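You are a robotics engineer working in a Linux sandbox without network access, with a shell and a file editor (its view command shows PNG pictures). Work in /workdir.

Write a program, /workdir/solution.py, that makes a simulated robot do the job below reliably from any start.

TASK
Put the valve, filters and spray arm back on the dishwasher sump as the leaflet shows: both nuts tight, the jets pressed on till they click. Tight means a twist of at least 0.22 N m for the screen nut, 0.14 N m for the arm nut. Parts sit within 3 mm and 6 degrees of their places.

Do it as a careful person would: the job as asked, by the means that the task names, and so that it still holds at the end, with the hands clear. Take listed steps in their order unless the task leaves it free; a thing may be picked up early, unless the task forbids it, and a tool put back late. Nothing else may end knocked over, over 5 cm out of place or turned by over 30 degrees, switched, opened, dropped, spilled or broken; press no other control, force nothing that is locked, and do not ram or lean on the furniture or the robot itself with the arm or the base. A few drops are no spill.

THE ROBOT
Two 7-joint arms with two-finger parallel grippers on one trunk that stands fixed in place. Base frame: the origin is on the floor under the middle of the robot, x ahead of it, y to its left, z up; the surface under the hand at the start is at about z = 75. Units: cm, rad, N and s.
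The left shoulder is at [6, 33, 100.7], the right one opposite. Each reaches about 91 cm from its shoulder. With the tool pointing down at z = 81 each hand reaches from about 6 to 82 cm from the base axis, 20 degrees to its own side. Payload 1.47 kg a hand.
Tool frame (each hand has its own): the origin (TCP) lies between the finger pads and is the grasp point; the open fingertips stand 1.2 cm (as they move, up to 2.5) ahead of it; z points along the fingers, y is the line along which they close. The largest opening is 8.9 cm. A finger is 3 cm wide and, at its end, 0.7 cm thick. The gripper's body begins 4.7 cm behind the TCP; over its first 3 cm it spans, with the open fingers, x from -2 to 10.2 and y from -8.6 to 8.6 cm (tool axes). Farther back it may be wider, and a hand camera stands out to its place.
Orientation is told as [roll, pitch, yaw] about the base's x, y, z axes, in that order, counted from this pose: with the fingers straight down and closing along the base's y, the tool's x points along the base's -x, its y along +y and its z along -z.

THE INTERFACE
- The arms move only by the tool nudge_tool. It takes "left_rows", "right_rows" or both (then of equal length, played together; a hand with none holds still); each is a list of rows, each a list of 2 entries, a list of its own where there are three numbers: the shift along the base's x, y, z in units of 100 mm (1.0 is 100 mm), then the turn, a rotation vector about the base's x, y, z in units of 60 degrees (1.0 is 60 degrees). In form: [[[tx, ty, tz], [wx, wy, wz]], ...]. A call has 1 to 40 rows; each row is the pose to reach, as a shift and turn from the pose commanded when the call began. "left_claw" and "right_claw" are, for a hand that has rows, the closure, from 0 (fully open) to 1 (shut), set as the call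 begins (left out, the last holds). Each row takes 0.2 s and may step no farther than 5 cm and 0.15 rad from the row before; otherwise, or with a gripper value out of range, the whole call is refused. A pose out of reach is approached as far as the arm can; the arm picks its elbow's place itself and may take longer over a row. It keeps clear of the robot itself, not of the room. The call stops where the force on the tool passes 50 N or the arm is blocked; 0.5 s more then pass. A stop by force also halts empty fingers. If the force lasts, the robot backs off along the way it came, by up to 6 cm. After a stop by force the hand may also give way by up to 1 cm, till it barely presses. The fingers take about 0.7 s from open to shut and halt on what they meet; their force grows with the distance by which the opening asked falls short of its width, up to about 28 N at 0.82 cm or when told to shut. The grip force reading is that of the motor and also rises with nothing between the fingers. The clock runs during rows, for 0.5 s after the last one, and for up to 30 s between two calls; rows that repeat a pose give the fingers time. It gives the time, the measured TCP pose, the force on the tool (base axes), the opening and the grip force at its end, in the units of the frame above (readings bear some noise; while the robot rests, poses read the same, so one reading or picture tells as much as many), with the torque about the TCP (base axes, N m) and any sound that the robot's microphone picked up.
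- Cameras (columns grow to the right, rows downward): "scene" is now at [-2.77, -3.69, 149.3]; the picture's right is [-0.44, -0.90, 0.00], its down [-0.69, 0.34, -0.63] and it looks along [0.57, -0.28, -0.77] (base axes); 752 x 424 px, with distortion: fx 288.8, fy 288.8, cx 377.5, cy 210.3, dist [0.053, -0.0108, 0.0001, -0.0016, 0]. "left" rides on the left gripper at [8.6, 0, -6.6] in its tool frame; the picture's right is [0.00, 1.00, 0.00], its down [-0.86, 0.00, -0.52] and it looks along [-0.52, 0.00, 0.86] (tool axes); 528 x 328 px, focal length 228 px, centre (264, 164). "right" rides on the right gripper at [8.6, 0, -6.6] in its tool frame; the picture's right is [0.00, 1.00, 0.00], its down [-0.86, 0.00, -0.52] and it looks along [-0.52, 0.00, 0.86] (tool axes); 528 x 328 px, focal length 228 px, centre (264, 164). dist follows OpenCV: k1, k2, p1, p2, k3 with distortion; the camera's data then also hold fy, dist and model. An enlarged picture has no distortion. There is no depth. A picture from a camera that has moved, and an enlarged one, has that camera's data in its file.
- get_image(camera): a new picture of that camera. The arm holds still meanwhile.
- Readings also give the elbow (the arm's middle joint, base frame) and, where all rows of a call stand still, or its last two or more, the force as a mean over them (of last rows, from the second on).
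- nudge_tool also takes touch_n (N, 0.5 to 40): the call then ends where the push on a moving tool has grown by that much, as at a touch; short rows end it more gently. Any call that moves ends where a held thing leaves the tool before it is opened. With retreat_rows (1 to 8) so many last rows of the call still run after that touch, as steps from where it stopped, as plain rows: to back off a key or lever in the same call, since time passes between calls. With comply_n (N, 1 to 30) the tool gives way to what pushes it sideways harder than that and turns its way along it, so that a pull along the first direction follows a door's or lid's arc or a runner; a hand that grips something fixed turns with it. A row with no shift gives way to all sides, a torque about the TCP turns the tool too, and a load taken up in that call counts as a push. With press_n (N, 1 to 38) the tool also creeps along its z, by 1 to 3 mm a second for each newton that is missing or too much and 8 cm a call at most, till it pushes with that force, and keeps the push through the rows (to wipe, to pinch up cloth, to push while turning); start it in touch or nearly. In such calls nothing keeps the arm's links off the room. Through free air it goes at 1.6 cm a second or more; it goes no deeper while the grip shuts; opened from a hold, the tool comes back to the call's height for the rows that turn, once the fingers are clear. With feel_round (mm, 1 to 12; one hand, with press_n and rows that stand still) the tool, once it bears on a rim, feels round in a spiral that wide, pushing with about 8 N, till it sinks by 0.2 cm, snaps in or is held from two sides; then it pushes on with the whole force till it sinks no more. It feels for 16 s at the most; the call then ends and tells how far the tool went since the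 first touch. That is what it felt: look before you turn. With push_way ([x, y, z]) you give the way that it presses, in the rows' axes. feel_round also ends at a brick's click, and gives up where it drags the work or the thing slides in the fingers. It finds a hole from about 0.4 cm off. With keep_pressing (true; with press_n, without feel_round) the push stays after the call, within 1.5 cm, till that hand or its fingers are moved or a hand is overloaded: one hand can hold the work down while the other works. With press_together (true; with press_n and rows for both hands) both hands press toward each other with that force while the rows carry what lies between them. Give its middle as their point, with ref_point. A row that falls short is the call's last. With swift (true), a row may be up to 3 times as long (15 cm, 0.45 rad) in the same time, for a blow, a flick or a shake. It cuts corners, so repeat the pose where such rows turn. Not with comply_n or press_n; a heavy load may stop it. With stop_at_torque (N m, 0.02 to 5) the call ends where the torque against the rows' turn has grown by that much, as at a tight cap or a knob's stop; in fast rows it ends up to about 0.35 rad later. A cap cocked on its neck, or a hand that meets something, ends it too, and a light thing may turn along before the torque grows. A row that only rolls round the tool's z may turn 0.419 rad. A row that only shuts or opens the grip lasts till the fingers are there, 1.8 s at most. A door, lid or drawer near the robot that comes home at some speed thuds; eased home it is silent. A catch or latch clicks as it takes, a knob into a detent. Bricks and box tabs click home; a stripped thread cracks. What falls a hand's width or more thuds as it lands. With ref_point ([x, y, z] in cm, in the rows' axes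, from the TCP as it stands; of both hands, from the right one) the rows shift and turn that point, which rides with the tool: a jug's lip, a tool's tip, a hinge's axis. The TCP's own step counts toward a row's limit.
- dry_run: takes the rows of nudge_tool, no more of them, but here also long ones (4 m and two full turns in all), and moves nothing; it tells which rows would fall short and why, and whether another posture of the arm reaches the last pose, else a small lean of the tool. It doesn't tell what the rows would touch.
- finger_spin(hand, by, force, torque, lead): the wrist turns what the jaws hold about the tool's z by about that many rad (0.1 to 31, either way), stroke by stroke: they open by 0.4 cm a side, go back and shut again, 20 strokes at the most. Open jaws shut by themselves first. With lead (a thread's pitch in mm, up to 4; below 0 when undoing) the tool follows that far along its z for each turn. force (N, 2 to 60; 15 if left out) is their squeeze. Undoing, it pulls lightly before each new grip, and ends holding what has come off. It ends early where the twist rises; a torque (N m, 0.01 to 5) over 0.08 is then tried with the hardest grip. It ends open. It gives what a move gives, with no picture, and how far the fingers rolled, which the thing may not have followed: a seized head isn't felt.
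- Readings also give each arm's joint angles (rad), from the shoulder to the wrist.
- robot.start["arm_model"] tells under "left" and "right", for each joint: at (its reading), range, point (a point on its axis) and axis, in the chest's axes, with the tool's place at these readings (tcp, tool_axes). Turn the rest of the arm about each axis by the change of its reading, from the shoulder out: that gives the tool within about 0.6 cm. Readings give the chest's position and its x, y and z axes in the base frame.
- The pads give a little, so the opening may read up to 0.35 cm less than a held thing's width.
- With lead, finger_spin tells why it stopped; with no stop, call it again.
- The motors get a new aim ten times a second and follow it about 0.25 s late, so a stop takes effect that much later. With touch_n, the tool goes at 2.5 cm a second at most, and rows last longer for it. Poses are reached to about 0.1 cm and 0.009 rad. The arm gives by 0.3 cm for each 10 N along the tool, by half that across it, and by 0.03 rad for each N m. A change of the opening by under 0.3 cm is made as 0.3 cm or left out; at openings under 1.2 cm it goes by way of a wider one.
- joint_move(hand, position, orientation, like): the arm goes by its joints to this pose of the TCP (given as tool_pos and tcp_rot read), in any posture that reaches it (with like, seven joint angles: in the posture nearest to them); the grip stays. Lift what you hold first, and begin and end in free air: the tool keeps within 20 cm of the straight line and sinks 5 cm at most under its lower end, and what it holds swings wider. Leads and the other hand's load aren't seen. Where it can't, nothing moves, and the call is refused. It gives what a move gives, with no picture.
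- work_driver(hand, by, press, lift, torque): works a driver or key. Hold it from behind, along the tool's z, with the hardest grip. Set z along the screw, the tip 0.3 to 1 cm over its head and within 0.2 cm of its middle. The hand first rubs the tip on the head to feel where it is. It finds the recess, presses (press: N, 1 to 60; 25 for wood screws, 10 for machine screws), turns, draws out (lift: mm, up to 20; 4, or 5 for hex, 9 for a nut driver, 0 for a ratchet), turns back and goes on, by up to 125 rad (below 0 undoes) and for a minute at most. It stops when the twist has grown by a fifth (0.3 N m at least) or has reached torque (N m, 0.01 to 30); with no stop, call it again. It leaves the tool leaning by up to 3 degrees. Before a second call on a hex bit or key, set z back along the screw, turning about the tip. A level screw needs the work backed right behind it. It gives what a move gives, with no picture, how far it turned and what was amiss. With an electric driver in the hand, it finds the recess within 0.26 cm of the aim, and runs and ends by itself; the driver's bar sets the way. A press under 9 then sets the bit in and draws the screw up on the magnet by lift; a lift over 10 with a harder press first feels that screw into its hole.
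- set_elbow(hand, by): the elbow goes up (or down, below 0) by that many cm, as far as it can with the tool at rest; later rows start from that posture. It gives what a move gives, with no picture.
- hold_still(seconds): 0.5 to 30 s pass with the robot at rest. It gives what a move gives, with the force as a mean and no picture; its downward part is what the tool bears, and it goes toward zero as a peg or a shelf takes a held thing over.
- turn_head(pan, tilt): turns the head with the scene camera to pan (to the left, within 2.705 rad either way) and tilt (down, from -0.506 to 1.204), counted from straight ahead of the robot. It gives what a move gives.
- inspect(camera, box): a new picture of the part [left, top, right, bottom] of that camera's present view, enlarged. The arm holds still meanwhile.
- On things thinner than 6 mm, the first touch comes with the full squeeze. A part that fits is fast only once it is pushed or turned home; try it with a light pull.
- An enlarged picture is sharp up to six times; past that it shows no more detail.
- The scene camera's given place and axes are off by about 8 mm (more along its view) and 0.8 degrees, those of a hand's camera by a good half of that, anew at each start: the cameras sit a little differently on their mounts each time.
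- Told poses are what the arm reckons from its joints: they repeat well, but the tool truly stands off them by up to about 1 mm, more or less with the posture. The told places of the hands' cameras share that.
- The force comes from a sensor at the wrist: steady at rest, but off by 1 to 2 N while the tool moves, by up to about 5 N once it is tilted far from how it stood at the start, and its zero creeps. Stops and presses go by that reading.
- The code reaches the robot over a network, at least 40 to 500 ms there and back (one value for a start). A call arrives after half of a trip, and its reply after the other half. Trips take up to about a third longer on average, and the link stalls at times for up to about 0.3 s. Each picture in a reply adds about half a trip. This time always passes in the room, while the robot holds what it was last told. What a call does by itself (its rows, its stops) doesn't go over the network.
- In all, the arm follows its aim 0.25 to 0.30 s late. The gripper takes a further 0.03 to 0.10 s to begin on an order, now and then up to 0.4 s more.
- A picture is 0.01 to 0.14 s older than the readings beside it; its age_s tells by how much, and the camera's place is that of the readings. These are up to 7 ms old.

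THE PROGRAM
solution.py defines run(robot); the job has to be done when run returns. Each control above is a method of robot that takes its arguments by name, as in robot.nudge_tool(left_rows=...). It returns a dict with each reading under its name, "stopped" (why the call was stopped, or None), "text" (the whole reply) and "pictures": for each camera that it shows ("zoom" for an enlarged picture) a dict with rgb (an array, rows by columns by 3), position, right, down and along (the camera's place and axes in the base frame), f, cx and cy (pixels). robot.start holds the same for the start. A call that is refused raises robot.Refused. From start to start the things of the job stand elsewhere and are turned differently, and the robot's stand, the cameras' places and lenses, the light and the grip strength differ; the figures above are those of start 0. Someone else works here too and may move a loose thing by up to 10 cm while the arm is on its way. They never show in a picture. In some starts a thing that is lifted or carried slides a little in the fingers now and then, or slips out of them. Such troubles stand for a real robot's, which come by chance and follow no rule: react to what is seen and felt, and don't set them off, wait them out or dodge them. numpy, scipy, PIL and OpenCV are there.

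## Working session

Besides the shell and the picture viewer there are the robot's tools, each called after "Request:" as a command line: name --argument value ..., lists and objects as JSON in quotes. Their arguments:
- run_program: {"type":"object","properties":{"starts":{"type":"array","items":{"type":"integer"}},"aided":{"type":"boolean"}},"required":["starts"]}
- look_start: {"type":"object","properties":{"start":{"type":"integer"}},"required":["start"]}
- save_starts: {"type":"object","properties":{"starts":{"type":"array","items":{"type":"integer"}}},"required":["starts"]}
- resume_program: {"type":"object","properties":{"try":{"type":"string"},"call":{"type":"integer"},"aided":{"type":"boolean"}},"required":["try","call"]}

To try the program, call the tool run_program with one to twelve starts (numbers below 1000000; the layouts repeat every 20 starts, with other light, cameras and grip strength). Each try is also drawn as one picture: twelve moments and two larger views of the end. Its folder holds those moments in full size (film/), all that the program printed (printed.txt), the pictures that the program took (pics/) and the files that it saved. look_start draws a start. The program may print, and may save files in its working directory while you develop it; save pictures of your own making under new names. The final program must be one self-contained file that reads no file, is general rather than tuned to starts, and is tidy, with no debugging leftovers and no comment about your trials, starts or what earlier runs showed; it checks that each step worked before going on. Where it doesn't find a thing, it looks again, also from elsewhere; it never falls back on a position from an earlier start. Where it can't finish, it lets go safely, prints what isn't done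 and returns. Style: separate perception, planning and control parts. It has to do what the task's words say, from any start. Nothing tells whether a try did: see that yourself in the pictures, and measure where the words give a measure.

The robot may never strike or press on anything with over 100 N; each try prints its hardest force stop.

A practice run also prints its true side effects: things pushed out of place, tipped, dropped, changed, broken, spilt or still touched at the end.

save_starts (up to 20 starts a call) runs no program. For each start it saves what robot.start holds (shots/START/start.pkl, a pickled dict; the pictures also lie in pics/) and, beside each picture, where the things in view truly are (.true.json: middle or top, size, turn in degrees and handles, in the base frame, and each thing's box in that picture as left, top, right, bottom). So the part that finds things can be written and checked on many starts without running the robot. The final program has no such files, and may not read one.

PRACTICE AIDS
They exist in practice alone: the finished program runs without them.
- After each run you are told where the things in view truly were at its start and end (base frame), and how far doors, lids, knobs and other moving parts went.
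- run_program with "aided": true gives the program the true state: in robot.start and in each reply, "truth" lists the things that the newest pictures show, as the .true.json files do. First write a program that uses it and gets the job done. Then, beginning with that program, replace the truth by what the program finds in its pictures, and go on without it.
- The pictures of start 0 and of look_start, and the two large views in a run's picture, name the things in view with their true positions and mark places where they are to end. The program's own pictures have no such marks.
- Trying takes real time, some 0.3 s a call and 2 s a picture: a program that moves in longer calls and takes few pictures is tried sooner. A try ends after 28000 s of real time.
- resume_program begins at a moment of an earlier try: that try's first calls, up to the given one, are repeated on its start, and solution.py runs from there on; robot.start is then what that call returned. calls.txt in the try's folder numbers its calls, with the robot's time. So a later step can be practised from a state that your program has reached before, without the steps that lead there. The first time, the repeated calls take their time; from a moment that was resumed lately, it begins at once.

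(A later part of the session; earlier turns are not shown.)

```bash
cd /workdir && cat src/30_arm.py src/35_plan.py src/40_control.py
```

```text
# ======================================================================================
# Planning: postures, room for the hand, grasps and routes
# ======================================================================================

LOOK_HEIGHT = 6.0
TRAVEL_GAP = 2.0


class ArmModel:
    """Forward and inverse kinematics of the right arm."""

    def __init__(self, start):
        model = start["arm_model"]["right"]
        chest = pose(start["chest position"], np.array(start["chest axes"]).T)
        self.home = np.array(model["at"])
        self.limits = np.array(model["range"]) + np.outer([0.04] * 6 + [0.4], (1, -1))
        self.points = apply(chest, model["point"])
        self.axes = np.array(model["axis"]) @ chest[:3, :3].T
        self.axes /= np.linalg.norm(self.axes, axis=1, keepdims=True)
        self.tool = chest @ pose(model["tcp"], Rotation.from_matrix(np.array(model["tool_axes"]).T).as_matrix())

    def forward(self, joints):
        """The tool's pose, and a point and the direction of each joint's axis."""
        frame, points, axes = np.eye(4), [], []
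        for point, axis, angle in zip(self.points, self.axes, joints - self.home):
            points.append(apply(frame, point))
            axes.append(frame[:3, :3] @ axis)
            frame = frame @ turned(np.eye(4), axis * angle, point)
        return frame @ self.tool, np.array(points), np.array(axes)

    def heading(self, tool):
        return np.arctan2(*(tool[1::-1, 3] - self.points[0, 1::-1]))

    def unwound_angles(self, tool):
        """The tool's angles, with the yaw counted the way round that the wrist can turn."""
        roll, lean, yaw = tool_angles(tool)
        return roll, lean, self.heading(tool) + (yaw - self.heading(tool)) % (2 * np.pi)

    def posture(self, goal):
        """Joint angles that reach the goal with the elbow up and off the joints' limits, or None."""
        heading = self.heading(goal)
        joints = np.array([heading, 0.4, 0, 1.3, 0, 1.0, wrap(np.pi + heading - tool_angles(goal)[2])])
        for _ in range(60):
            tool, points, axes = self.forward(joints)
            error = np.r_[goal[:3, 3] - tool[:3, 3], 20 * cv2.Rodrigues(goal[:3, :3] @ tool[:3, :3].T)[0].ravel()]
            jacobian = np.vstack([np.cross(axes, tool[:3, 3] - points).T, 20 * axes.T])
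            solver = jacobian.T @ np.linalg.inv(jacobian @ jacobian.T + (0.05 + 0.3 * length(error)) * np.eye(6))
            unswivel = -0.5 * joints * (np.arange(7) == 2)
            step = solver @ error + unswivel - solver @ jacobian @ unswivel
            joints = np.clip(joints + step / max(1, abs(step).max() / 0.4), *self.limits.T)
            if length(error) < 0.02 and abs(step).max() < 0.005:
                return joints
        return None


@dataclass(frozen=True)
class Hold:
    """A way to hold a part: its width between the pads, and the heights of the fingertips and of the gripped wall's top.

    The pads meet the part at x along it. yaw turns the closing line from the part's y; None means any way round.
    """
    width: float
    tips: float
    top: float
    x: float = 0.0
    yaw: float = None


HOLDS = {VALVE: [Hold(2.0, 1.5, 2.4)],
         SCREEN: [Hold(4.3, 0.5, 1.85, TAB, 0.0), Hold(1.2, 0.5, 1.85, TAB, np.pi / 2)],
         SCREEN_NUT: [Hold(4.95, 0.6, 1.8)],
         FINE_FILTER: [Hold(5.8, 4.6, 5.6)],
         COARSE_FILTER: [Hold(0.76, 5.05, 5.97, 0.0, 0.0)],
         RING: [Hold(3.6, 0.15, 0.8)],
         SPRAY_ARM: [Hold(5.2, 0.65, 1.55, 0.0, 0.0)],
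         ARM_NUT: [Hold(3.95, 0.7, 1.6)],
         JET: [Hold(2.0, 0.3, 0.9)]}
END_HOLDS = [Hold(*size, side * PEG, yaw) for side in (-1, 1) for *size, yaw in ((3.35, 0.5, 1.55, 0.0), (0.9, 1.75, 2.3, np.pi / 2))]
ALL_ROUND = np.arange(24) * 15 * DEG
LEANS = np.r_[0, 8, -8, 15, -15, -22, 20:60:2.5] * DEG


@dataclass
class Grasp:
    """Where the tool goes, how wide the part is there, and how far the fingers open around it."""
    tool: np.ndarray
    width: float
    opening: float


def pad_pose(hold, part, yaw, lean):
    """The tool pose that lays the pads on the part with their lowest corner at the hold's height."""
    tool = tool_pose((0, 0, 0), yaw, lean)
    x, z = np.meshgrid(np.linspace(-1.6, 1.6, 17), fingertip(hold.width) - np.linspace(0, 3, 16))
    pad = apply(tool, np.column_stack([x.ravel(), 0 * x.ravel(), z.ravel()]))
    lowest = pad[:, 2].min()
    touch = pad[pad[:, 2] < lowest + hold.top - hold.tips].mean(0)
    return shifted(tool, apply(part.pose, (hold.x, 0, hold.tips)) - (*touch[:2], lowest))


class Planner:
    """Chooses grasps, set-down poses and routes among the things of a scene."""

    def __init__(self, arm, scene):
        self.arm, self.scene = arm, scene

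    def gaps(self, points, skip=(), table=True):
        """How far each point is from the nearest thing; anything over 3 cm counts as 3."""
        gaps = np.minimum(points[:, 2] - TABLE, 3.0) if table else np.full(len(points), 3.0)
        for thing in self.scene.things:
            if thing not in skip:
                local = apply(inverse(thing.pose), points)
                near = (np.hypot(local[:, 0], local[:, 1]) < thing.shape.radius + 3) & (local[:, 2] < thing.shape.height + 3)
                if near.any():
                    gaps[near] = np.minimum(gaps[near], thing.shape.distance(local[near]))
        return gaps

    def room(self, tool, opening, skip=(), table=True):
        """The hand's gap to the things, as a share of what it needs: a hair at the fingertips, more farther back."""
        points = hand_surface(round(opening, 1))
        needed = np.clip(0.08 + 0.08 * (fingertip(opening) - points[:, 2]), 0.08, 1.0)
        return min((self.gaps(apply(tool, points) + rise * UP, skip, table) / needed).min() for rise in (0, 2, 4))

    def reaches(self, tool, rise=0.0):
        return all(self.arm.posture(shifted(tool, height * UP)) is not None for height in {0.0, rise})

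    def grasps(self, part, leans=LEANS, holds=None):
        """The grasps of an upright part that the hand has room and reach for, the best first."""
        for lean in leans:
            options = []
            for hold in holds or HOLDS[part.shape]:
                for yaw in ALL_ROUND if hold.yaw is None else yaw_of(part.pose) + hold.yaw + np.array([0, np.pi]):
                    tool = pad_pose(hold, part, yaw, lean)
                    for play in (1.6, 0.9):
                        if self.room(tool, hold.width + play) > 1:
                            room = min(self.room(tool, hold.width + play, [part], table=False), 3 * play)
                            options.append((abs(wrap(yaw - np.pi)) - 1.5 * room, Grasp(tool, hold.width, hold.width + play)))
                            break
            for _, grasp in sorted(options, key=lambda option: option[0]):
                if self.reaches(grasp.tool, LOOK_HEIGHT):
                    yield grasp

    def placing(self, part, grip, opening, seats, rise):
        """The first of the seats where the hand, holding the part like that, has room and reach; or None."""
        for seat in seats:
            tool = seat @ inverse(grip)
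            if self.room(tool, opening, [part]) > 1 and self.reaches(tool, rise):
                return seat
        return None

    def turning(self, part, angle):
        """A grasp that turns a part about its origin, and how much of the angle it can do; or None."""
        for share in (1, 1 / 2, 1 / 4):
            for grasp in self.grasps(part, leans=[0.0]):
                sweep = [turned(grasp.tool, UP * turn, part.place) for turn in np.linspace(0, share * angle, 7)]
                unbroken = abs(np.diff([self.arm.unwound_angles(tool)[2] for tool in sweep])).max() < np.pi
                if unbroken and all(self.room(tool, grasp.opening, [part]) > 1 and self.reaches(tool) for tool in sweep):
                    return grasp, share * angle
        return None

    def making_room(self, part):
        """For a spray arm that lies too near to something: a grasp of one end, and a shift that frees its hub; or None."""
        place, outline = part.pose, apply(part.pose, part.shape.edges[:, :3])
        shifts = [reach * way * place[:3, axis] for axis, reaches in ((1, np.arange(1.0, 4.1, 0.5)), (0, (4, 8, 12)))
                  for reach in reaches for way in (-1, 1)]
        for grasp in self.grasps(part, holds=END_HOLDS):
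            for shift in shifts:
                shares = np.linspace(0.25, 1, 4)[:, None]
                if self.gaps(np.vstack([outline + way for way in shares * shift]), [part], table=False).min() < 0.5:
                    continue
                part.pose = shifted(place, shift * (1 - 0.5 / length(shift)))
                freed = next(self.grasps(part, leans=[0.0]), None) is not None
                part.pose = place
                if freed and all(self.room(shifted(grasp.tool, way), grasp.opening, [part]) > 1 for way in shares * shift):
                    return grasp, shift
        return None

    def free_spots(self, part):
        """Places on the table with room around them and in easy reach, the nearest to the part first."""
        x, y = np.meshgrid(np.arange(32, 62, 2.0), np.arange(-50, -10, 2.0))
        spots = np.column_stack([x.ravel(), y.ravel(), np.full(x.size, TABLE)])
        spots = spots[self.scene.on_table(spots)]
        around = part.shape.radius * np.column_stack([np.cos(ALL_ROUND), np.sin(ALL_ROUND), 0 * ALL_ROUND])
        gaps = self.gaps((spots[:, None] + around + 0.5 * UP).reshape(-1, 3), [part], table=False).reshape(len(spots), -1).min(1)
        order = np.argsort(np.linalg.norm(spots - part.place, axis=1) - 30 * gaps)
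        return spots[order[gaps[order] > 1]]

    def overlooks(self, x, y):
        """Two tool poses from which the camera looks down on that place of the table."""
        poses = []
        for side in -5, 5:
            options = [tool_pose((x - back, y + side, TABLE + 24), np.pi, lean * DEG) for back, lean in ((0, 15), (8, 35), (18, 50))]
            poses += islice((tool for tool in options if self.room(tool, FULL_OPENING) > 1 and self.reaches(tool)), 1)
        return poses

    def route(self, start, goal, opening, part=None, grip=None):
        """Corner poses of a way from start to goal: straight as seen from above, and as low as the things allow."""
        points = hand_surface(round(opening, 1))
        if part is not None:
            points = np.vstack([points, apply(grip, part.shape.edges[::3, :3]), apply(grip, part.shape.edges[::3, :3] * (1, 1, 0))])
        ends = np.array([[*tool[:3, 3], *self.arm.unwound_angles(tool)] for tool in (start, goal)])
        count = 2 + int(length(ends[1, :3] - ends[0, :3]) / 2.5 + abs(ends[1, 3:] - ends[0, 3:]).max() / 0.15)
        poses = [tool_at(values[:3], values[3:]) for values in np.linspace(*ends, count)]
        heights = []
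        for tool in poses:
            surface, rise = apply(tool, points), 0.0
            while (gap := self.gaps(surface + rise * UP, [part]).min()) < TRAVEL_GAP:
                rise += TRAVEL_GAP + 0.3 - gap
            heights.append(tool[2, 3] + rise)
        heights = np.minimum(np.maximum.accumulate(heights), np.maximum.accumulate(heights[::-1])[::-1])
        heights = np.maximum(heights, np.maximum(np.r_[heights[1:], 0], np.r_[0, heights[:-1]]))
        return [shifted(tool, (height - tool[2, 3]) * UP) for tool, height in zip(poses, heights)] + [goal]


# ======================================================================================
# Control: the hand, its camera and its guarded moves
# ======================================================================================

COMPLIANCE = 0.045   # cm that the arm gives sideways for each N


def told_pose(reply, side):
    return tool_at(reply[side + "_tool_pos"], reply[side + "_tcp_rot"])


def between(start, goal, step):
    """Poses from the start to the goal, at most step cm and one row's turn apart."""
    shift, turn = goal[:3, 3] - start[:3, 3], turn_between(start, goal)
    count = max(1, int(np.ceil(max(length(shift) / step, length(turn) / 0.13))))
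    return [shifted(turned(start, turn * k / count, start[:3, 3]), shift * k / count) for k in range(1, count + 1)]


def rows_from(start, poses):
    return [[((goal[:3, 3] - start[:3, 3]) / 10).tolist(), (turn_between(start, goal) / (60 * DEG)).tolist()] for goal in poses]


def park_left_arm(robot):
    start = told_pose(robot.start, "left")
    raised = shifted(start, max(0.0, 112 - start[2, 3]) * UP)
    robot.nudge_tool(left_rows=rows_from(start, between(start, raised, 4) + between(raised, tool_pose((35, 28, 112), 0), 4)))


class Hand:
    """The right hand. pose is where it was measured to be, aim where it was last told to be."""

    def __init__(self, robot):
        self.robot = robot
        self.arm = ArmModel(robot.start)
        self.correction = np.eye(4)
        self._read(robot.start)
        self.rest_force = self.force
        camera = robot.start["pictures"]["right"]
        self.mount = inverse(self.pose) @ View(camera, np.eye(4)).told

    def _read(self, reply, aim=None):
        self.reply = reply
        self.pose = told_pose(reply, "right")
        self.joints = np.array(reply["right_joint angles"])
        self.opening = reply["right_opening"]
        self.force = np.array(reply["right_ft_force"])
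        arrived = aim is not None and not reply.get("stopped") and length(aim[:3, 3] - self.pose[:3, 3]) < 1.5
        self.aim = aim if arrived else self.pose
        return arrived

    def follow(self, poses, opening=None, **options):
        """Play the poses as rows; true if the hand got to the last one."""
        if opening is not None:
            options["right_claw"] = float(np.clip(1 - opening / FULL_OPENING, 0, 1))
        for first in range(0, len(poses), 40):
            part = poses[first:first + 40]
            if not self._read(self.robot.nudge_tool(right_rows=rows_from(self.aim, part), **options), part[-1]):
                return False
        return True

    def through(self, corners, step=3.5, **options):
        legs = zip([self.aim] + corners, corners)
        return self.follow([row for start, goal in legs for row in between(start, goal, step)], **options)

    def shift(self, shift, step=2.0, **options):
        return self.through([shifted(self.aim, shift)], step, **options)

    def settle(self, goal):
        """Go to the goal nearby, in free air, and take out what the arm is then off by."""
        self.follow(between(self.aim, goal, 1.0) + [goal] * 2)
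        self.aim = self.pose
        if length(goal[:3, 3] - self.pose[:3, 3]) > 0.04:
            self.follow(between(self.aim, goal, 1.0) + [goal])
        self.rest_force = self.force

    def sink(self, height, step=0.5, touch=5.0):
        """Lower the tool to that height, ending at a touch; gives how far above it the tool stays."""
        self.shift((height - self.pose[2, 3]) * UP, step, touch_n=touch)
        return self.pose[2, 3] - height

    def set_opening(self, opening):
        self.follow([self.aim] * 4, opening)

    def yield_sideways(self):
        """With the fingers shut on something fixed, move along their closing line till it no longer pushes."""
        for _ in range(3):
            push = (self.force - self.rest_force) @ self.pose[:3, 1]
            if abs(push) < 0.5:
                break
            self.follow([shifted(self.aim, COMPLIANCE * push * self.pose[:3, 1])] * 2)

    def swing(self, goal):
        """Go to the goal by the joints, ending with the elbow up."""
        posture = self.arm.posture(goal)
        if posture is None:
            return False
        try:
            reply = self.robot.joint_move(hand="right", position=goal[:3, 3].tolist(), orientation=tool_angles(goal).tolist(),
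                                          like=posture.tolist())
        except self.robot.Refused:
            return False
        return self._read(reply, goal)

    def press(self, limit):
        """Push down in short steps, giving way sideways, till something snaps home or the force reaches the limit."""
        for _ in range(16):
            if any(sound in self.reply["text"] for sound in ("heard: snap", "heard: click")):
                return True
            force = self.force - self.rest_force
            if force[2] > limit:
                break
            step = np.array([*(COMPLIANCE * force[:2]), -0.2])
            self.follow([shifted(self.aim, step / 2)] + [shifted(self.aim, step)] * 2)
        return False

    def screw(self, angle, twist):
        """Turn the nut between the fingers by up to that angle; true if the twist was reached."""
        self._read(self.robot.finger_spin(hand="right", by=angle, force=15, torque=twist, lead=np.copysign(2.0, angle)))
        return "rose to the torque" in str(self.reply["stopped"])

    def look(self, points=None, margin=0.5):
        """A picture; given points, it is enlarged to show them with that many cm around them."""
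        if points is None:
            picture = self.robot.get_image(camera="right")["pictures"]["right"]
        else:
            local = apply(inverse(self.pose @ self.mount @ self.correction), np.atleast_2d(points))
            depth = np.maximum(local[:, 2:], 2)
            pixels = PICTURE_SIZE / 2 + FOCAL * local[:, :2] / depth
            low = np.clip((pixels - FOCAL * margin / depth).min(0), 0, PICTURE_SIZE)
            high = np.clip((pixels + FOCAL * margin / depth).max(0), 0, PICTURE_SIZE)
            size = PICTURE_SIZE * np.clip(((high - low) / PICTURE_SIZE).max(), 1 / 6, 1)
            corner = np.clip((low + high - size) / 2, 0, PICTURE_SIZE - size)
            picture = self.robot.inspect(camera="right", box=np.r_[corner, corner + size].tolist())["pictures"]["zoom"]
        return View(picture, self.correction, Thing(finger_shape(round(self.opening, 1)), self.pose))
```

```bash
cd /workdir && cat src/50_job.py
```

```text
# ======================================================================================
# The job
# ======================================================================================

@dataclass(frozen=True)
class Step:
    """A part, the thing that guides it, and the spot on that thing where it goes.

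    mouth and seat are heights over the table: of the guide's top, and of the part's underside when it is home.
    The part is let go `early` cm above its seat; a nut is then screwed down with the twist (N m).
    """
    name: str
    shape: Shape
    guide: Shape
    spot: tuple
    mouth: float
    seat: float
    early: float = 0.0
    twist: float = 0.0


POST = (0.0, 0.0)
STEPS = [Step("valve", VALVE, SUMP, VALVE_HOLE, DECK, 3.6, early=1.25),
         Step("screen", SCREEN, SUMP, POST, POST_TOP, DECK, early=1.0),
         Step("screen nut", SCREEN_NUT, SUMP, POST, POST_TOP, 6.47, early=0.6, twist=0.3),
         Step("fine filter", FINE_FILTER, SCREEN, WELL, 6.45, 1.65, early=0.4),
         Step("coarse filter", COARSE_FILTER, FINE_FILTER, POST, 7.25, 2.25, early=0.05),
         Step("lower ring", RING, SUMP, POST, POST_TOP, 8.27, early=0.1),
         Step("spray arm", SPRAY_ARM, SUMP, POST, POST_TOP, 9.07, early=0.05),
         Step("upper ring", RING, SUMP, POST, POST_TOP, 10.7, early=0.1),
         Step("arm nut", ARM_NUT, SUMP, POST, POST_TOP, 11.7, early=0.6, twist=0.19),
         Step("first jet", JET, SPRAY_ARM, (-PEG, 0.0), 11.37, 10.7),
         Step("second jet", JET, SPRAY_ARM, (PEG, 0.0), 11.37, 10.7)]
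SEARCH_ORDER = [SCREEN, SPRAY_ARM, COARSE_FILTER, SCREEN_NUT, FINE_FILTER, RING, RING, VALVE, JET, JET, ARM_NUT]


def vantages(*rows):
    return [tool_pose(position, yaw * DEG, lean * DEG) for position, yaw, lean in rows]


SURVEYS = [vantages(((56, -32, 116), 270, 0), ((38, -44, 110), 180, 15), ((38, -18, 110), 180, 15),
                    ((58, -32, 110), 180, 20), ((78, -28, 106), 180, 35)),
           vantages(((76, -12, 104), 180, 30), ((54, -12, 106), 180, 15), ((30, -26, 106), 180, 15),
                    ((32, -56, 108), 180, 15), ((50, -40, 108), 180, 10), ((72, -38, 108), 180, 25))]
AROUND_SUMP = vantages(((-2, 0, 22), 180, 25), ((-2, 0, 21), 290, 0), ((-2, 0, 29), 180, 0),
                       ((-2, 0, 21), 70, 0), ((-2, 0, 18), 180, 0))
AIM_OFFSETS = [(0, 0), (0, 0)] + [(reach * np.cos(angle), reach * np.sin(angle))
                                  for reach in (0.13, 0.26) for angle in np.arange(6) * 60 * DEG]
# A jet goes onto its peg a little askew, or it would knock the loose spray arm aside: (toward the hub, up) in cm.
JET_ENTRY = [(0.22, 0.2), (0.22, 0), (0.22, -0.2), (0.19, -0.4), (0.14, -0.6), (-0.1, -0.8)] + [(-0.12, -1.0)] * 3
TRIES = 8


class Setback(Exception):
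    """Something didn't go as planned, and the step has to be tried again."""


class Job:
    """Takes the steps one by one and checks each. held is the part in the hand, grip its pose in the tool frame."""

    def __init__(self, robot):
        self.robot, self.hand, self.scene = robot, Hand(robot), Scene()
        self.planner = Planner(self.hand.arm, self.scene)
        self.held = self.grip = self.grasp = self.gauge = None
        self.seated, self.last_places = {}, {}

    @property
    def sump(self):
        return self.scene.one(SUMP)

    # ---- moving ----

    def travel(self, goal, opening=None):
        hand = self.hand
        for _ in range(3):
            hand.aim = hand.pose
            corners = self.planner.route(hand.pose, goal, max(opening or 0, hand.opening), self.held, self.grip)
            arrived = hand.through(corners, opening=opening)
            self.check_hold()
            if arrived:
                return
            hand.shift(max(0.0, TABLE + 25 - hand.pose[2, 3]) * UP)
            self.check_hold()
            hand.swing(shifted(goal, max(0.0, TABLE + 25 - goal[2, 3]) * UP))
            self.check_hold()
        raise Setback("the hand didn't get there")

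    def check_hold(self):
        """Keeps the scene up with the held part, and notes if it has left the fingers."""
        if self.held is not None:
            self.scene.move(self.held, self.hand.pose @ self.grip)
            if self.hand.opening < 0.5 * self.grasp.width:
                part, self.held = self.held, None
                self.lose(part)
                raise Setback(f"the {part.shape.name} slipped out of the fingers")

    def close_on(self, grasp):
        """Go down around a part and grip it."""
        hand = self.hand
        hand.settle(shifted(grasp.tool, (hand.pose[2, 3] - grasp.tool[2, 3]) * UP))
        if hand.sink(grasp.tool[2, 3]) < 0.3:
            hand.set_opening(0)
            if abs(hand.opening - grasp.width) < 0.35:
                return
            hand.set_opening(grasp.opening)
        hand.shift(LOOK_HEIGHT * UP)
        raise Setback("the fingers didn't get hold")

    def centre_on(self, grasp):
        """Grip a nut that sits on the post with the tool's axis right on the post's, feeling from two sides."""
        hand, tool = self.hand, grasp.tool
        for turn in -np.pi / 2, np.pi / 2:
            tool = turned(tool, UP * turn, tool[:3, 3])
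            hand.through([shifted(tool, (hand.aim[2, 3] - tool[2, 3]) * UP)], opening=grasp.opening)
            self.close_on(replace(grasp, tool=tool))
            hand.yield_sideways()
            tool = pose(hand.aim[:3, 3], tool[:3, :3])
            if turn < 0:
                hand.set_opening(grasp.opening)

    def release(self, grasp, rise=LOOK_HEIGHT):
        self.held = None
        self.hand.set_opening(grasp.opening)
        self.hand.shift(rise * UP, step=1.0)

    # ---- looking ----

    def observe(self, thing, play, margin=1.0, **frame):
        """The thing as a close picture from here shows it, within that play of where it should be."""
        view = self.hand.look(apply(thing.pose, thing.shape.edges[:, :3]), margin)
        return recognise(thing, [view], play, self.scene.besides(thing), **frame)

    def survey(self, poses):
        views = []
        for goal in poses:
            if self.planner.reaches(goal):
                self.travel(goal, FULL_OPENING)
                views.append(self.hand.look())
        return views

    def prepare(self):
        """Find the leaflet and the sump, calibrate the camera on the sump, then find the parts."""
        park_left_arm(self.robot)
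        self.hand.shift(max(0.0, SURVEYS[0][0][2, 3] - self.hand.pose[2, 3]) * UP, step=4.0)
        self.hand.swing(SURVEYS[0][0])
        views = []
        for poses in SURVEYS:
            views += self.survey(poses)
            for shape in LEAFLET, SUMP:
                if not self.scene.one(shape) and (found := search(shape, views, self.scene.things)):
                    self.scene.add(found)
            if self.sump:
                break
        else:
            raise Setback("the sump isn't to be seen")
        self.calibrate_camera(views)
        for shape in SEARCH_ORDER:
            if found := search(shape, views, self.scene.things):
                self.scene.add(found)

    def calibrate_camera(self, earlier_views):
        views = []
        for goal in AROUND_SUMP:
            self.travel(self.sump.pose @ goal)
            views.append(self.hand.look(apply(self.sump.pose, [(*WELL, DECK), (*POST, POST_TOP), (*VALVE_HOLE, DECK)]), 3))
        for play in [1.5, 1.5, 0.8, 0, 0, 0.05], [0.2, 0.2, 0.2, 0.01, 0.01, 0.01]:
            self.hand.correction, sump, misfit = calibrate([(view, fit(self.sump, [view], play)) for view in views])
            self.sump.pose = sump.pose
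            for view in views + earlier_views:
                view.camera = view.told @ self.hand.correction

    def lose(self, part):
        self.last_places[part.shape] = part.place
        self.scene.remove(part)

    def locate(self, shape):
        """A loose part of that shape; if none is known, look for it: first where it last was, then everywhere."""
        if part := self.scene.loose(shape):
            return part
        rounds = [(poses, WORK_AREA) for poses in SURVEYS]
        if shape in self.last_places:
            x, y, _ = self.last_places[shape]
            rounds.insert(0, (self.planner.overlooks(x, y), (x - 16, x + 16, y - 16, y + 16)))
        for poses, area in rounds:
            if part := search(shape, self.survey(poses), self.scene.things + self.scene.decoys, area):
                self.scene.add(part)
                return part
        raise Setback(f"no {shape.name} is to be seen")

    def measure_grip(self, view, at_rest=False):
        """Learn from the view how the part sits in the fingers; gives how far it has slid.

        One picture tells the distance of a small part poorly, so that is gauged while it still rests where it was gripped.
        """
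        part, tool = self.held, self.hand.pose
        frame = dict(axes=level(0, 0, 0, tool_angles(tool)[2])[:3, :3], pivot=apply(tool, (0, 0, fingertip(self.hand.opening) - 0.5)))
        turn = min(part.shape.period / 2, 0.26)
        plays = [[0.5, 0.2, 0.4, 0, 0, turn]] if at_rest else [[0.4, 0.2, 0.4, 0, 0.04, turn], [1.5, 0.2, 1.5, 0, 0.5, turn]]
        found = max((recognise(part, [view], play, self.scene.besides(part), **frame) for play in plays), key=lambda found: found.quality)
        sight = (found.middle - view.eye) / length(found.middle - view.eye)
        if at_rest:
            self.gauge = (part.place - found.place)[2] / sight[2]
        elif abs((part.middle - found.middle) @ sight - self.gauge) < 0.2:
            found.pose = shifted(found.pose, ((part.middle - found.middle) @ sight - self.gauge) * sight)
        found.pose = shifted(found.pose, self.gauge * sight)
        slide = length(found.place - part.place) + part.shape.radius * length(turn_between(part.pose, found.pose)[:2])
        self.grip = inverse(tool) @ found.pose
        self.scene.move(part, found.pose)
        return slide

    # ---- the stages of a step ----

    def seats(self, step, part, height):
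        """The poses that the part may take at that height over its seat, the handiest first."""
        guide = self.scene.one(step.guide)
        x, y, _ = apply(guide.pose, (*step.spot, 0))
        if step.shape.period == np.pi:
            yaws = yaw_of(self.sump.pose) + np.array([0, np.pi])
        else:
            yaws = yaw_of(self.sump.pose) + ALL_ROUND
        return [level(x, y, TABLE + height, yaw) for yaw in yaws]

    def choose_seat(self, step, part, tool, opening):
        """A seat that the hand can put the part on when it holds it as it would at that tool pose."""
        grip = inverse(tool) @ part.pose
        seats = self.seats(step, part, step.seat + step.early)
        handy = 1.5 * np.pi if step.shape is JET else np.pi
        seats.sort(key=lambda seat: abs(wrap(tool_angles(seat @ inverse(grip))[2] - handy)))
        return self.planner.placing(part, grip, opening, seats, step.mouth + HOVER - step.seat)

    def fetch(self, step):
        """Pick up the step's part in a grip that will let the hand put it in its place."""
        part = self.locate(step.shape)
        if part.shape is SPRAY_ARM and not next(self.planner.grasps(part, leans=[0.0]), None):
            self.make_room(part)
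        for grasp in self.planner.grasps(part):
            if not part.shape.period:
                part.pose = level(*part.place, tool_angles(grasp.tool)[2])
            if self.choose_seat(step, part, grasp.tool, grasp.opening) is not None:
                return self.pick(part, grasp)
        raise Setback(f"the hand has no room to grip the {step.shape.name}")

    def make_room(self, part):
        """Drag the part over the table to where the fingers fit around its middle."""
        if plan := self.planner.making_room(part):
            grasp, shift = plan
            self.pick(part, grasp)
            self.hand.shift(shift, step=0.4, touch_n=8.0)
            self.check_hold()
            self.release(grasp)

    def pick(self, part, grasp):
        self.travel(shifted(grasp.tool, LOOK_HEIGHT * UP), grasp.opening)
        found = self.observe(part, [1, 1, 0, 0, 0, min(part.shape.period / 2, 0.26)], margin=1.5)
        if found.quality < SEEN:
            self.lose(part)
            raise Setback(f"the {part.shape.name} isn't where it was")
        change = found.pose @ inverse(part.pose) if part.shape.period > 1 else pose(found.place - part.place)
        grasp = replace(grasp, tool=change @ grasp.tool)
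        self.scene.move(part, found.pose)
        self.close_on(grasp)
        self.held, self.grasp, self.grip = part, grasp, inverse(self.hand.pose) @ part.pose
        self.measure_grip(self.hand.look(apply(part.pose, part.shape.edges[:, :3]), 1.5), at_rest=True)

    def hover(self, step, seat, gap):
        """Hold the part level that far over the guide's mouth, and measure both. Gives the seat as seen from there."""
        guide = self.scene.one(step.guide)
        for _ in range(3):
            self.travel(level(*seat[:2, 3], TABLE + step.mouth + gap, yaw_of(seat)) @ inverse(self.grip))
            mouth = np.r_[seat[:2, 3], TABLE + step.mouth]
            view = self.hand.look(np.vstack([apply(self.held.pose, self.held.shape.edges[:, :3]), mouth, mouth + (2, 0, 0)]), 1.2)
            if self.measure_grip(view) < 0.4:
                break
        swing = 0.1 if guide.shape is SPRAY_ARM else 0
        seen = fit(guide, [view], [0.25, 0.25, 0, 0, 0, swing], self.scene.besides(guide), pivot=guide.place)
        if seen.quality > SEEN:
            seat = level(*apply(seen.pose, (*step.spot, 0))[:2], seat[2, 3], yaw_of(seat))
        return seat

    def put_in(self, step):
        """Lower the held part onto its post or into its hole, let go, and see that it is there."""
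        hand, part = self.hand, self.held
        seat = self.choose_seat(step, part, hand.pose, self.grasp.opening)
        if seat is None:
            raise Setback(f"the hand has no room to put in the {step.name}")
        for offset in AIM_OFFSETS:
            goal = shifted(self.hover(step, seat, HOVER), (*offset, 0)) @ inverse(self.grip)
            hand.settle(shifted(goal, (step.mouth + 0.6 - step.seat - step.early) * UP))
            self.check_hold()
            short = hand.sink(goal[2, 3], step=0.15, touch=8.0)
            self.check_hold()
            if short < 0.3:
                break
        else:
            raise Setback(f"the {step.name} doesn't go in")
        self.release(self.grasp)
        self.confirm(step, part, level(*seat[:2, 3], TABLE + step.seat + (step.early if step.twist else 0), yaw_of(part.pose)))

    def confirm(self, step, part, expected):
        """See that the part sits as expected, and note it as seated."""
        self.scene.move(part, expected)
        found = self.observe(part, [0.1, 0.1, 1.0, 0, 0, min(part.shape.period / 2, 0.26)], pivot=part.place)
        if found.quality < SEEN:
            self.lose(part)
            raise Setback(f"the {step.name} isn't on its seat")
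        if found.place[2] - expected[2, 3] > 0.3:
            self.scene.move(part, found.pose)
            raise Setback(f"the {step.name} sits too high")
        self.scene.move(part, level(*expected[:3, 3], yaw_of(found.pose)))
        self.seated[step], self.scene.carriers[part] = part, self.scene.one(step.guide)

    def measure_turn(self, part):
        """Learn from a picture how a part on the post is turned against the sump."""
        view = self.hand.look(apply(self.sump.pose, SUMP.edges[:, :3]))
        sump = fit(self.sump, [view], [0.2, 0.2, 0, 0, 0, 0.01], self.scene.besides(self.sump))
        for turn in 0.2, part.shape.period / 2:
            found = fit(part, [view], [0.2, 0.2, 0, 0, 0, turn], self.scene.besides(part), pivot=part.place)
            if found.quality > SEEN:
                self.scene.move(part, level(*part.place, yaw_of(self.sump.pose) + yaw_of(found.pose) - yaw_of(sump.pose)))
                return
        raise Setback(f"the {part.shape.name} isn't to be seen on the post")

    def turn_to(self, part, angle, tolerance):
        """Turn a part on the post till it lies at that angle to the sump."""
        def left():
            return wrap(yaw_of(self.sump.pose) + angle - yaw_of(part.pose))

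        for _ in range(TRIES):
            self.travel(self.sump.pose @ OVER_SUMP)
            self.measure_turn(part)
            if abs(left()) < tolerance:
                return
            plan = self.planner.turning(part, left())
            if plan is None:
                break
            grasp, turn = plan
            self.travel(shifted(grasp.tool, 3 * UP), grasp.opening)
            self.close_on(grasp)
            if abs(turn) < 0.1:
                self.measure_turn(part)
                turn = left()
            start = self.hand.aim
            self.hand.through([turned(start, UP * share * turn, part.place) for share in np.linspace(0, 1, 2 + int(abs(turn) / 0.06))[1:]])
            self.scene.move(part, turned(part.pose, UP * turn_between(start, self.hand.pose)[2], part.place))
            self.release(grasp, 3.0)
        raise Setback(f"the {part.shape.name} doesn't line up with the sump")

    def tighten(self, step):
        """Grip the nut squarely on the post and screw it down till the twist is reached."""
        hand, nut = self.hand, self.seated[step]
        hold = HOLDS[nut.shape][0]
        grasp = Grasp(pad_pose(hold, nut, np.pi, 0.0), hold.width, hold.width + 1.6)
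        self.travel(shifted(grasp.tool, 3 * UP), grasp.opening)
        self.centre_on(grasp)
        tight = any(hand.screw(2 * np.pi, step.twist) for _ in range(6))
        hand.set_opening(grasp.opening)
        hand.shift((TABLE + 22 - hand.pose[2, 3]) * UP)
        hand.swing(self.sump.pose @ OVER_SUMP)
        self.scene.move(nut, level(*nut.place[:2], TABLE + step.seat, yaw_of(nut.pose)))
        self.travel(shifted(pad_pose(hold, nut, np.pi, 0.0), LOOK_HEIGHT * UP))
        found = self.observe(nut, [0.1, 0.1, 0.8, 0, 0, nut.shape.period / 2])
        self.scene.move(nut, level(*nut.place, yaw_of(found.pose)))
        if not tight or found.quality < SEEN or found.place[2] - nut.place[2] > 0.25:
            raise Setback(f"the {step.name} isn't screwed home")

    def press_on(self, step):
        """Slip the held jet onto its peg and press till it snaps."""
        hand, jet, arm = self.hand, self.held, self.scene.one(SPRAY_ARM)
        seat = self.choose_seat(step, jet, hand.pose, self.grasp.opening)
        for _ in range(4):
            seat = self.hover(step, seat, 1.6)
            inward = (arm.place - seat[:3, 3]) * (1, 1, 0) / PEG
            on_peg = shifted(seat, (step.mouth - step.seat) * UP) @ inverse(self.grip)
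            path = [shifted(on_peg, along * inward + up * UP) for along, up in JET_ENTRY]
            hand.settle(path[0])
            hand.follow(path[1:])
            self.check_hold()
            if on_peg[2, 3] - hand.pose[2, 3] > 0.78 and hand.press(17.0):
                hand.shift((hand.pose[2, 3] + 0.85 - hand.aim[2, 3]) * UP, step=0.2)
                self.release(self.grasp)
                return self.confirm(step, jet, seat)
            hand.shift((on_peg[2, 3] + 1.6 - hand.aim[2, 3]) * UP, step=0.3)
        raise Setback(f"the {step.name} doesn't snap on")

    def take(self, step):
        if step not in self.seated:
            if step.shape is JET and self.held is None:
                self.turn_to(self.scene.one(SPRAY_ARM), 0 if step.spot[0] < 0 else np.pi, 3 * DEG)
            if self.held is None:
                self.fetch(step)
            if step.shape is JET:
                self.press_on(step)
            else:
                self.put_in(step)
        part = self.seated[step]
        if step.shape is SCREEN:
            self.turn_to(part, 0, 0.35 * DEG)
        if step.shape is SPRAY_ARM:
            part.pose = level(*part.place, yaw_of(self.sump.pose) + wrap(yaw_of(part.pose) - yaw_of(self.sump.pose), np.pi))
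        if step.twist:
            self.tighten(step)

    def finish(self):
        self.turn_to(self.scene.one(SPRAY_ARM), np.pi, 3 * DEG)


HOVER = 4.5
OVER_SUMP = tool_pose((0, 0, 21), np.pi, 10 * DEG)


def persist(name, action, *arguments):
    """Do the action, again after each setback; true once it has worked."""
    for _ in range(TRIES):
        try:
            action(*arguments)
            return True
        except Setback as setback:
            print(f"{name}: {setback}")
    return False


def run(robot):
    job = Job(robot)
    tasks = [("survey", job.prepare), *((step.name, job.take, step) for step in STEPS), ("last check", job.finish)]
    while tasks and persist(*tasks[0]):
        tasks.pop(0)
    job.hand.shift(max(0.0, TABLE + 32 - job.hand.pose[2, 3]) * UP)
    print("Not done: " + ", ".join(task[0] for task in tasks) if tasks else "Done.")
```

```bash
cd /workdir && cat dev/log.py dev/mk.sh dev/lib.py; ls runs | tail -20
```

```text
# ---------------- dev logging ----------------
import pickle, time, os, sys
np.set_printoptions(precision=2,suppress=True,linewidth=200)
_LOG=open('log.txt','w'); _S=dict(n=0,t=0,truth={},hand=None,job=None)
def _log(*a): print(f"[{_S['t']:.0f}]",*a,file=_LOG,flush=True)
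def overlay(v,things,others=(),gamma=.7):
    im=(255*(v.rgb/255)**gamma).astype(np.uint8).copy()
    for t in things:
        e=v.visible_edges(t,[o for o in list(others)+list(things) if o is not t])
        if not len(e): continue
        s=v.edge_support(e,t.pose[None],1.5)[0]
        for u,q in zip(v.project(apply(t.pose,e[:,:3])),s):
            cv2.circle(im,tuple(np.round(u*16).astype(int)),13,(0,255,255) if q>.4 else (255,0,255),-1,cv2.LINE_AA,4)
    return im
_fit=fit
def fit(thing,views,play,others=(),axes=None,pivot=None):
    f=_fit(thing,views,play,others,axes,pivot); f0=sys._getframe(1); who=f0.f_code.co_name
    if who=='recognise': who=f0.f_back.f_code.co_name.replace('<genexpr>','grip')
    if who=='observe': who=f0.f_back.f_back.f_code.co_name
    if who not in('search','calibrate_camera','<listcomp>'):
        _S['n']+=1; os.makedirs('ov',exist_ok=True); cv2.imwrite(f"ov/{_S['n']:03d}.jpg",overlay(views[0],[f],others)[...,::-1])
        _log(f"  fit{_S['n']:03d} {who} {thing.shape.name} q {f.quality:.2f} d {f.place-thing.place} at {f.place} yaw {yaw_of(f.pose)/DEG:.1f} tilt {tilt_of(f.pose)/DEG:.1f}")
    return f
_search=search
def search(shape,*a,**k):
    f=_search(shape,*a,**k); _log('  search',shape.name,None if f is None else f'{f.quality:.2f} {f.place} tilt {tilt_of(f.pose)/DEG:.0f}'); return f
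_rd=Hand._read
def _read(self,reply,aim=None):
    ok=_rd(self,reply,aim); _S['t']=reply['time_s']
    extra=[l.replace('the force on the tool changed by as much as was asked','TOUCH').split('; the commanded')[0][:150] for l in reply['text'].split('\n') if not l.startswith(('left','right','chest','head','time_s')) and l]
    if extra or (aim is not None and not ok): _log('    ',sys._getframe(2).f_code.co_name,self.pose[:3,3],'F',self.force,'w',self.opening,extra)
    return ok
Hand._read=_read
def _wrap(cls,name):
    f=getattr(cls,name)
    def g(self,*a,**k):
        h=self if cls is Hand else self.hand
        if cls is not Hand: _log(name,*[getattr(x,'name',None) or x.shape.name for x in a if isinstance(x,(Step,Thing,Shape))])
        try: r=f(self,*a,**k)
        except Setback as e:
            if name in('take','prepare','finish'): _log('!! SETBACK',e)
            raise
        if cls is Hand or name=='close_on': _log('    ',name,'->',r if not isinstance(r,float) else round(r,2),h.pose[:3,3],(tool_angles(h.pose)/DEG).round(),'F',h.force,'w',h.opening)
        return r
    setattr(cls,name,g)
for _n in 'prepare take finish pick close_on put_in press_on turn_to tighten set_down right_part'.split():
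    if hasattr(Job,_n): _wrap(Job,_n)
for _n in 'sink press swing yield_sideways'.split(): _wrap(Hand,_n)
class _Spy:
    def __init__(s,r): s._r=r; s.start=r.start; s.Refused=r.Refused
    def __getattr__(s,n):
        def g(**k):
            o=getattr(s._r,n)(**k); held=_S['job'].held if _S['job'] else None
            for t in o.get('truth') or []:
                c=np.array(t['centre']); known=_S['truth'].setdefault(t['name'],[])
                if not any(length(c-x)<.25 for x in known):
                    if known and _S['t']>60: _log('        truth',t['name'],c,t['yaw'],t['tilt'])
                    known.append(c)
            return o
        return g
_init=Job.__init__
def _i(self,robot): _init(self,robot); _S['job']=self
Job.__init__=_i
_run=run
def run(robot):
    try: _run(_Spy(robot))
    finally:
        _log('end'); os.system('true')
#!/bin/sh
cd /workdir && if [ "$1" = final ]; then cat src/*.py > solution.py; else cat src/*.py dev/log.py $1 > solution.py; fi && python3 -c "import ast;ast.parse(open('/workdir/solution.py').read())" && cd /tmp && python3 -c "exec(open('/workdir/solution.py').read())" && echo ok
import sys,glob,pickle,time,os,json
_src=''.join(open(f).read() for f in sorted(glob.glob('/workdir/src/*.py')))
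open('/tmp/_sol.py','w').write(_src)
exec(compile(_src,'/tmp/_sol.py','exec'))
np.set_printoptions(precision=3,suppress=True,linewidth=170)
R_DOWN=np.diag([-1.0,1.0,-1.0])
def tool_of(p): return pose(p['tcp'],Rotation.from_euler('xyz',p['rpy']).as_matrix()@R_DOWN)
def mkview(p,corr=np.eye(4)):
    return View(p,corr,Thing(finger_shape(round(p.get('w',8.9),1)),tool_of(p)))
def data(s): return pickle.load(open(f'/workdir/runs/013_start{s}/data.pkl','rb'))
def overlay(v,things,others=(),gamma=.7):
    im=(255*(v.rgb/255)**gamma).astype(np.uint8).copy()
    for t in things:
        e=v.visible_edges(t,[o for o in list(others)+list(things) if o is not t])
        if not len(e): continue
        s=v.edge_support(e,t.pose[None],1.5)[0]
        for u,q in zip(v.project(apply(t.pose,e[:,:3])),s):
            cv2.circle(im,tuple(np.round(u*16).astype(int)),13,(0,255,255) if q>.4 else (255,0,255),-1,cv2.LINE_AA,4)
    return im
def sheet(ims,cols,out='/workdir/pics/a.png',scale=1):
    ims=[cv2.resize(i,None,fx=scale,fy=scale,interpolation=cv2.INTER_AREA if scale<1 else cv2.INTER_CUBIC) if scale!=1 else i for i in ims]
    H=max(i.shape[0] for i in ims); W=max(i.shape[1] for i in ims)
    ims=[np.pad(i,((0,H-i.shape[0]),(0,W-i.shape[1]),(0,0))) for i in ims]
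    while len(ims)%cols: ims.append(np.zeros_like(ims[0]))
    cv2.imwrite(out,np.vstack([np.hstack(ims[i:i+cols]) for i in range(0,len(ims),cols)])[...,::-1])
def label(im,text):
    im=np.ascontiguousarray(im); cv2.putText(im,text,(4,14),0,.45,(0,0,0),3); cv2.putText(im,text,(4,14),0,.45,(255,255,0),1); return im
SHAPES={'check valve':VALVE,'filter screen':SCREEN,'fine filter':FINE_FILTER,'coarse filter':COARSE_FILTER,'thrust ring':RING,'spray arm':SPRAY_ARM,'screen nut':SCREEN_NUT,'arm nut':ARM_NUT,'spray jet':JET,'dishwasher sump':SUMP}
def true_thing(t):
    c=t['centre']; y=t['yaw']*DEG; n=t['name']; z=t['foot_top_z'][0]
    if n=='dishwasher sump': return Thing(SUMP,level(c[0],c[1],75,y+np.pi)@pose((2.5,2.15,0)))
    if n=='filter screen': return Thing(SCREEN,level(c[0],c[1],z,y+np.pi)@pose((2.5,0,0)))
    return Thing(SHAPES[n],level(c[0],c[1],z,y))
def runpic(run,n,corr=np.eye(4),w=8.9):
    f=glob.glob(f'/workdir/runs/{run}*/pics/{n:03d}_*.png')[0]
    p=json.load(open(f[:-4]+'.json')); p['rgb']=cv2.imread(f)[...,::-1].copy()
    v=View(p,corr); v.tool=v.told@inverse(CAMERA_MOUNT); v.fingers=Thing(finger_shape(round(w,1)),v.tool); return v
def true_leaflet(t): return Thing(LEAFLET,level(*t['centre'][:2],75,t['yaw']*DEG+np.pi)@pose((0,9.52,0)))
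def true_all(T): return [true_leaflet(t) if 'leaflet' in t['name'] else true_thing(t) for t in T]
def err(f,T):
    c=[t for t in T if t.shape is f.shape]; t=min(c,key=lambda t:length(t.place-f.place))
    return length(t.place-f.place),(wrap(yaw_of(f.pose)-yaw_of(t.pose),f.shape.period)/DEG if f.shape.period>1 else 0)
def data2(s): return pickle.load(open(f'/workdir/runs/{"022" if s<10 else "023"}_start{s}/data.pkl','rb'))
022_start5
022_start6
022_start7
022_start8
022_start9
023_start10
023_start11
023_start12
023_start13
023_start14
023_start15
023_start16
023_start17
023_start18
023_start19
024_start1
024_start5
025_start19
026_start1
026_start5
```

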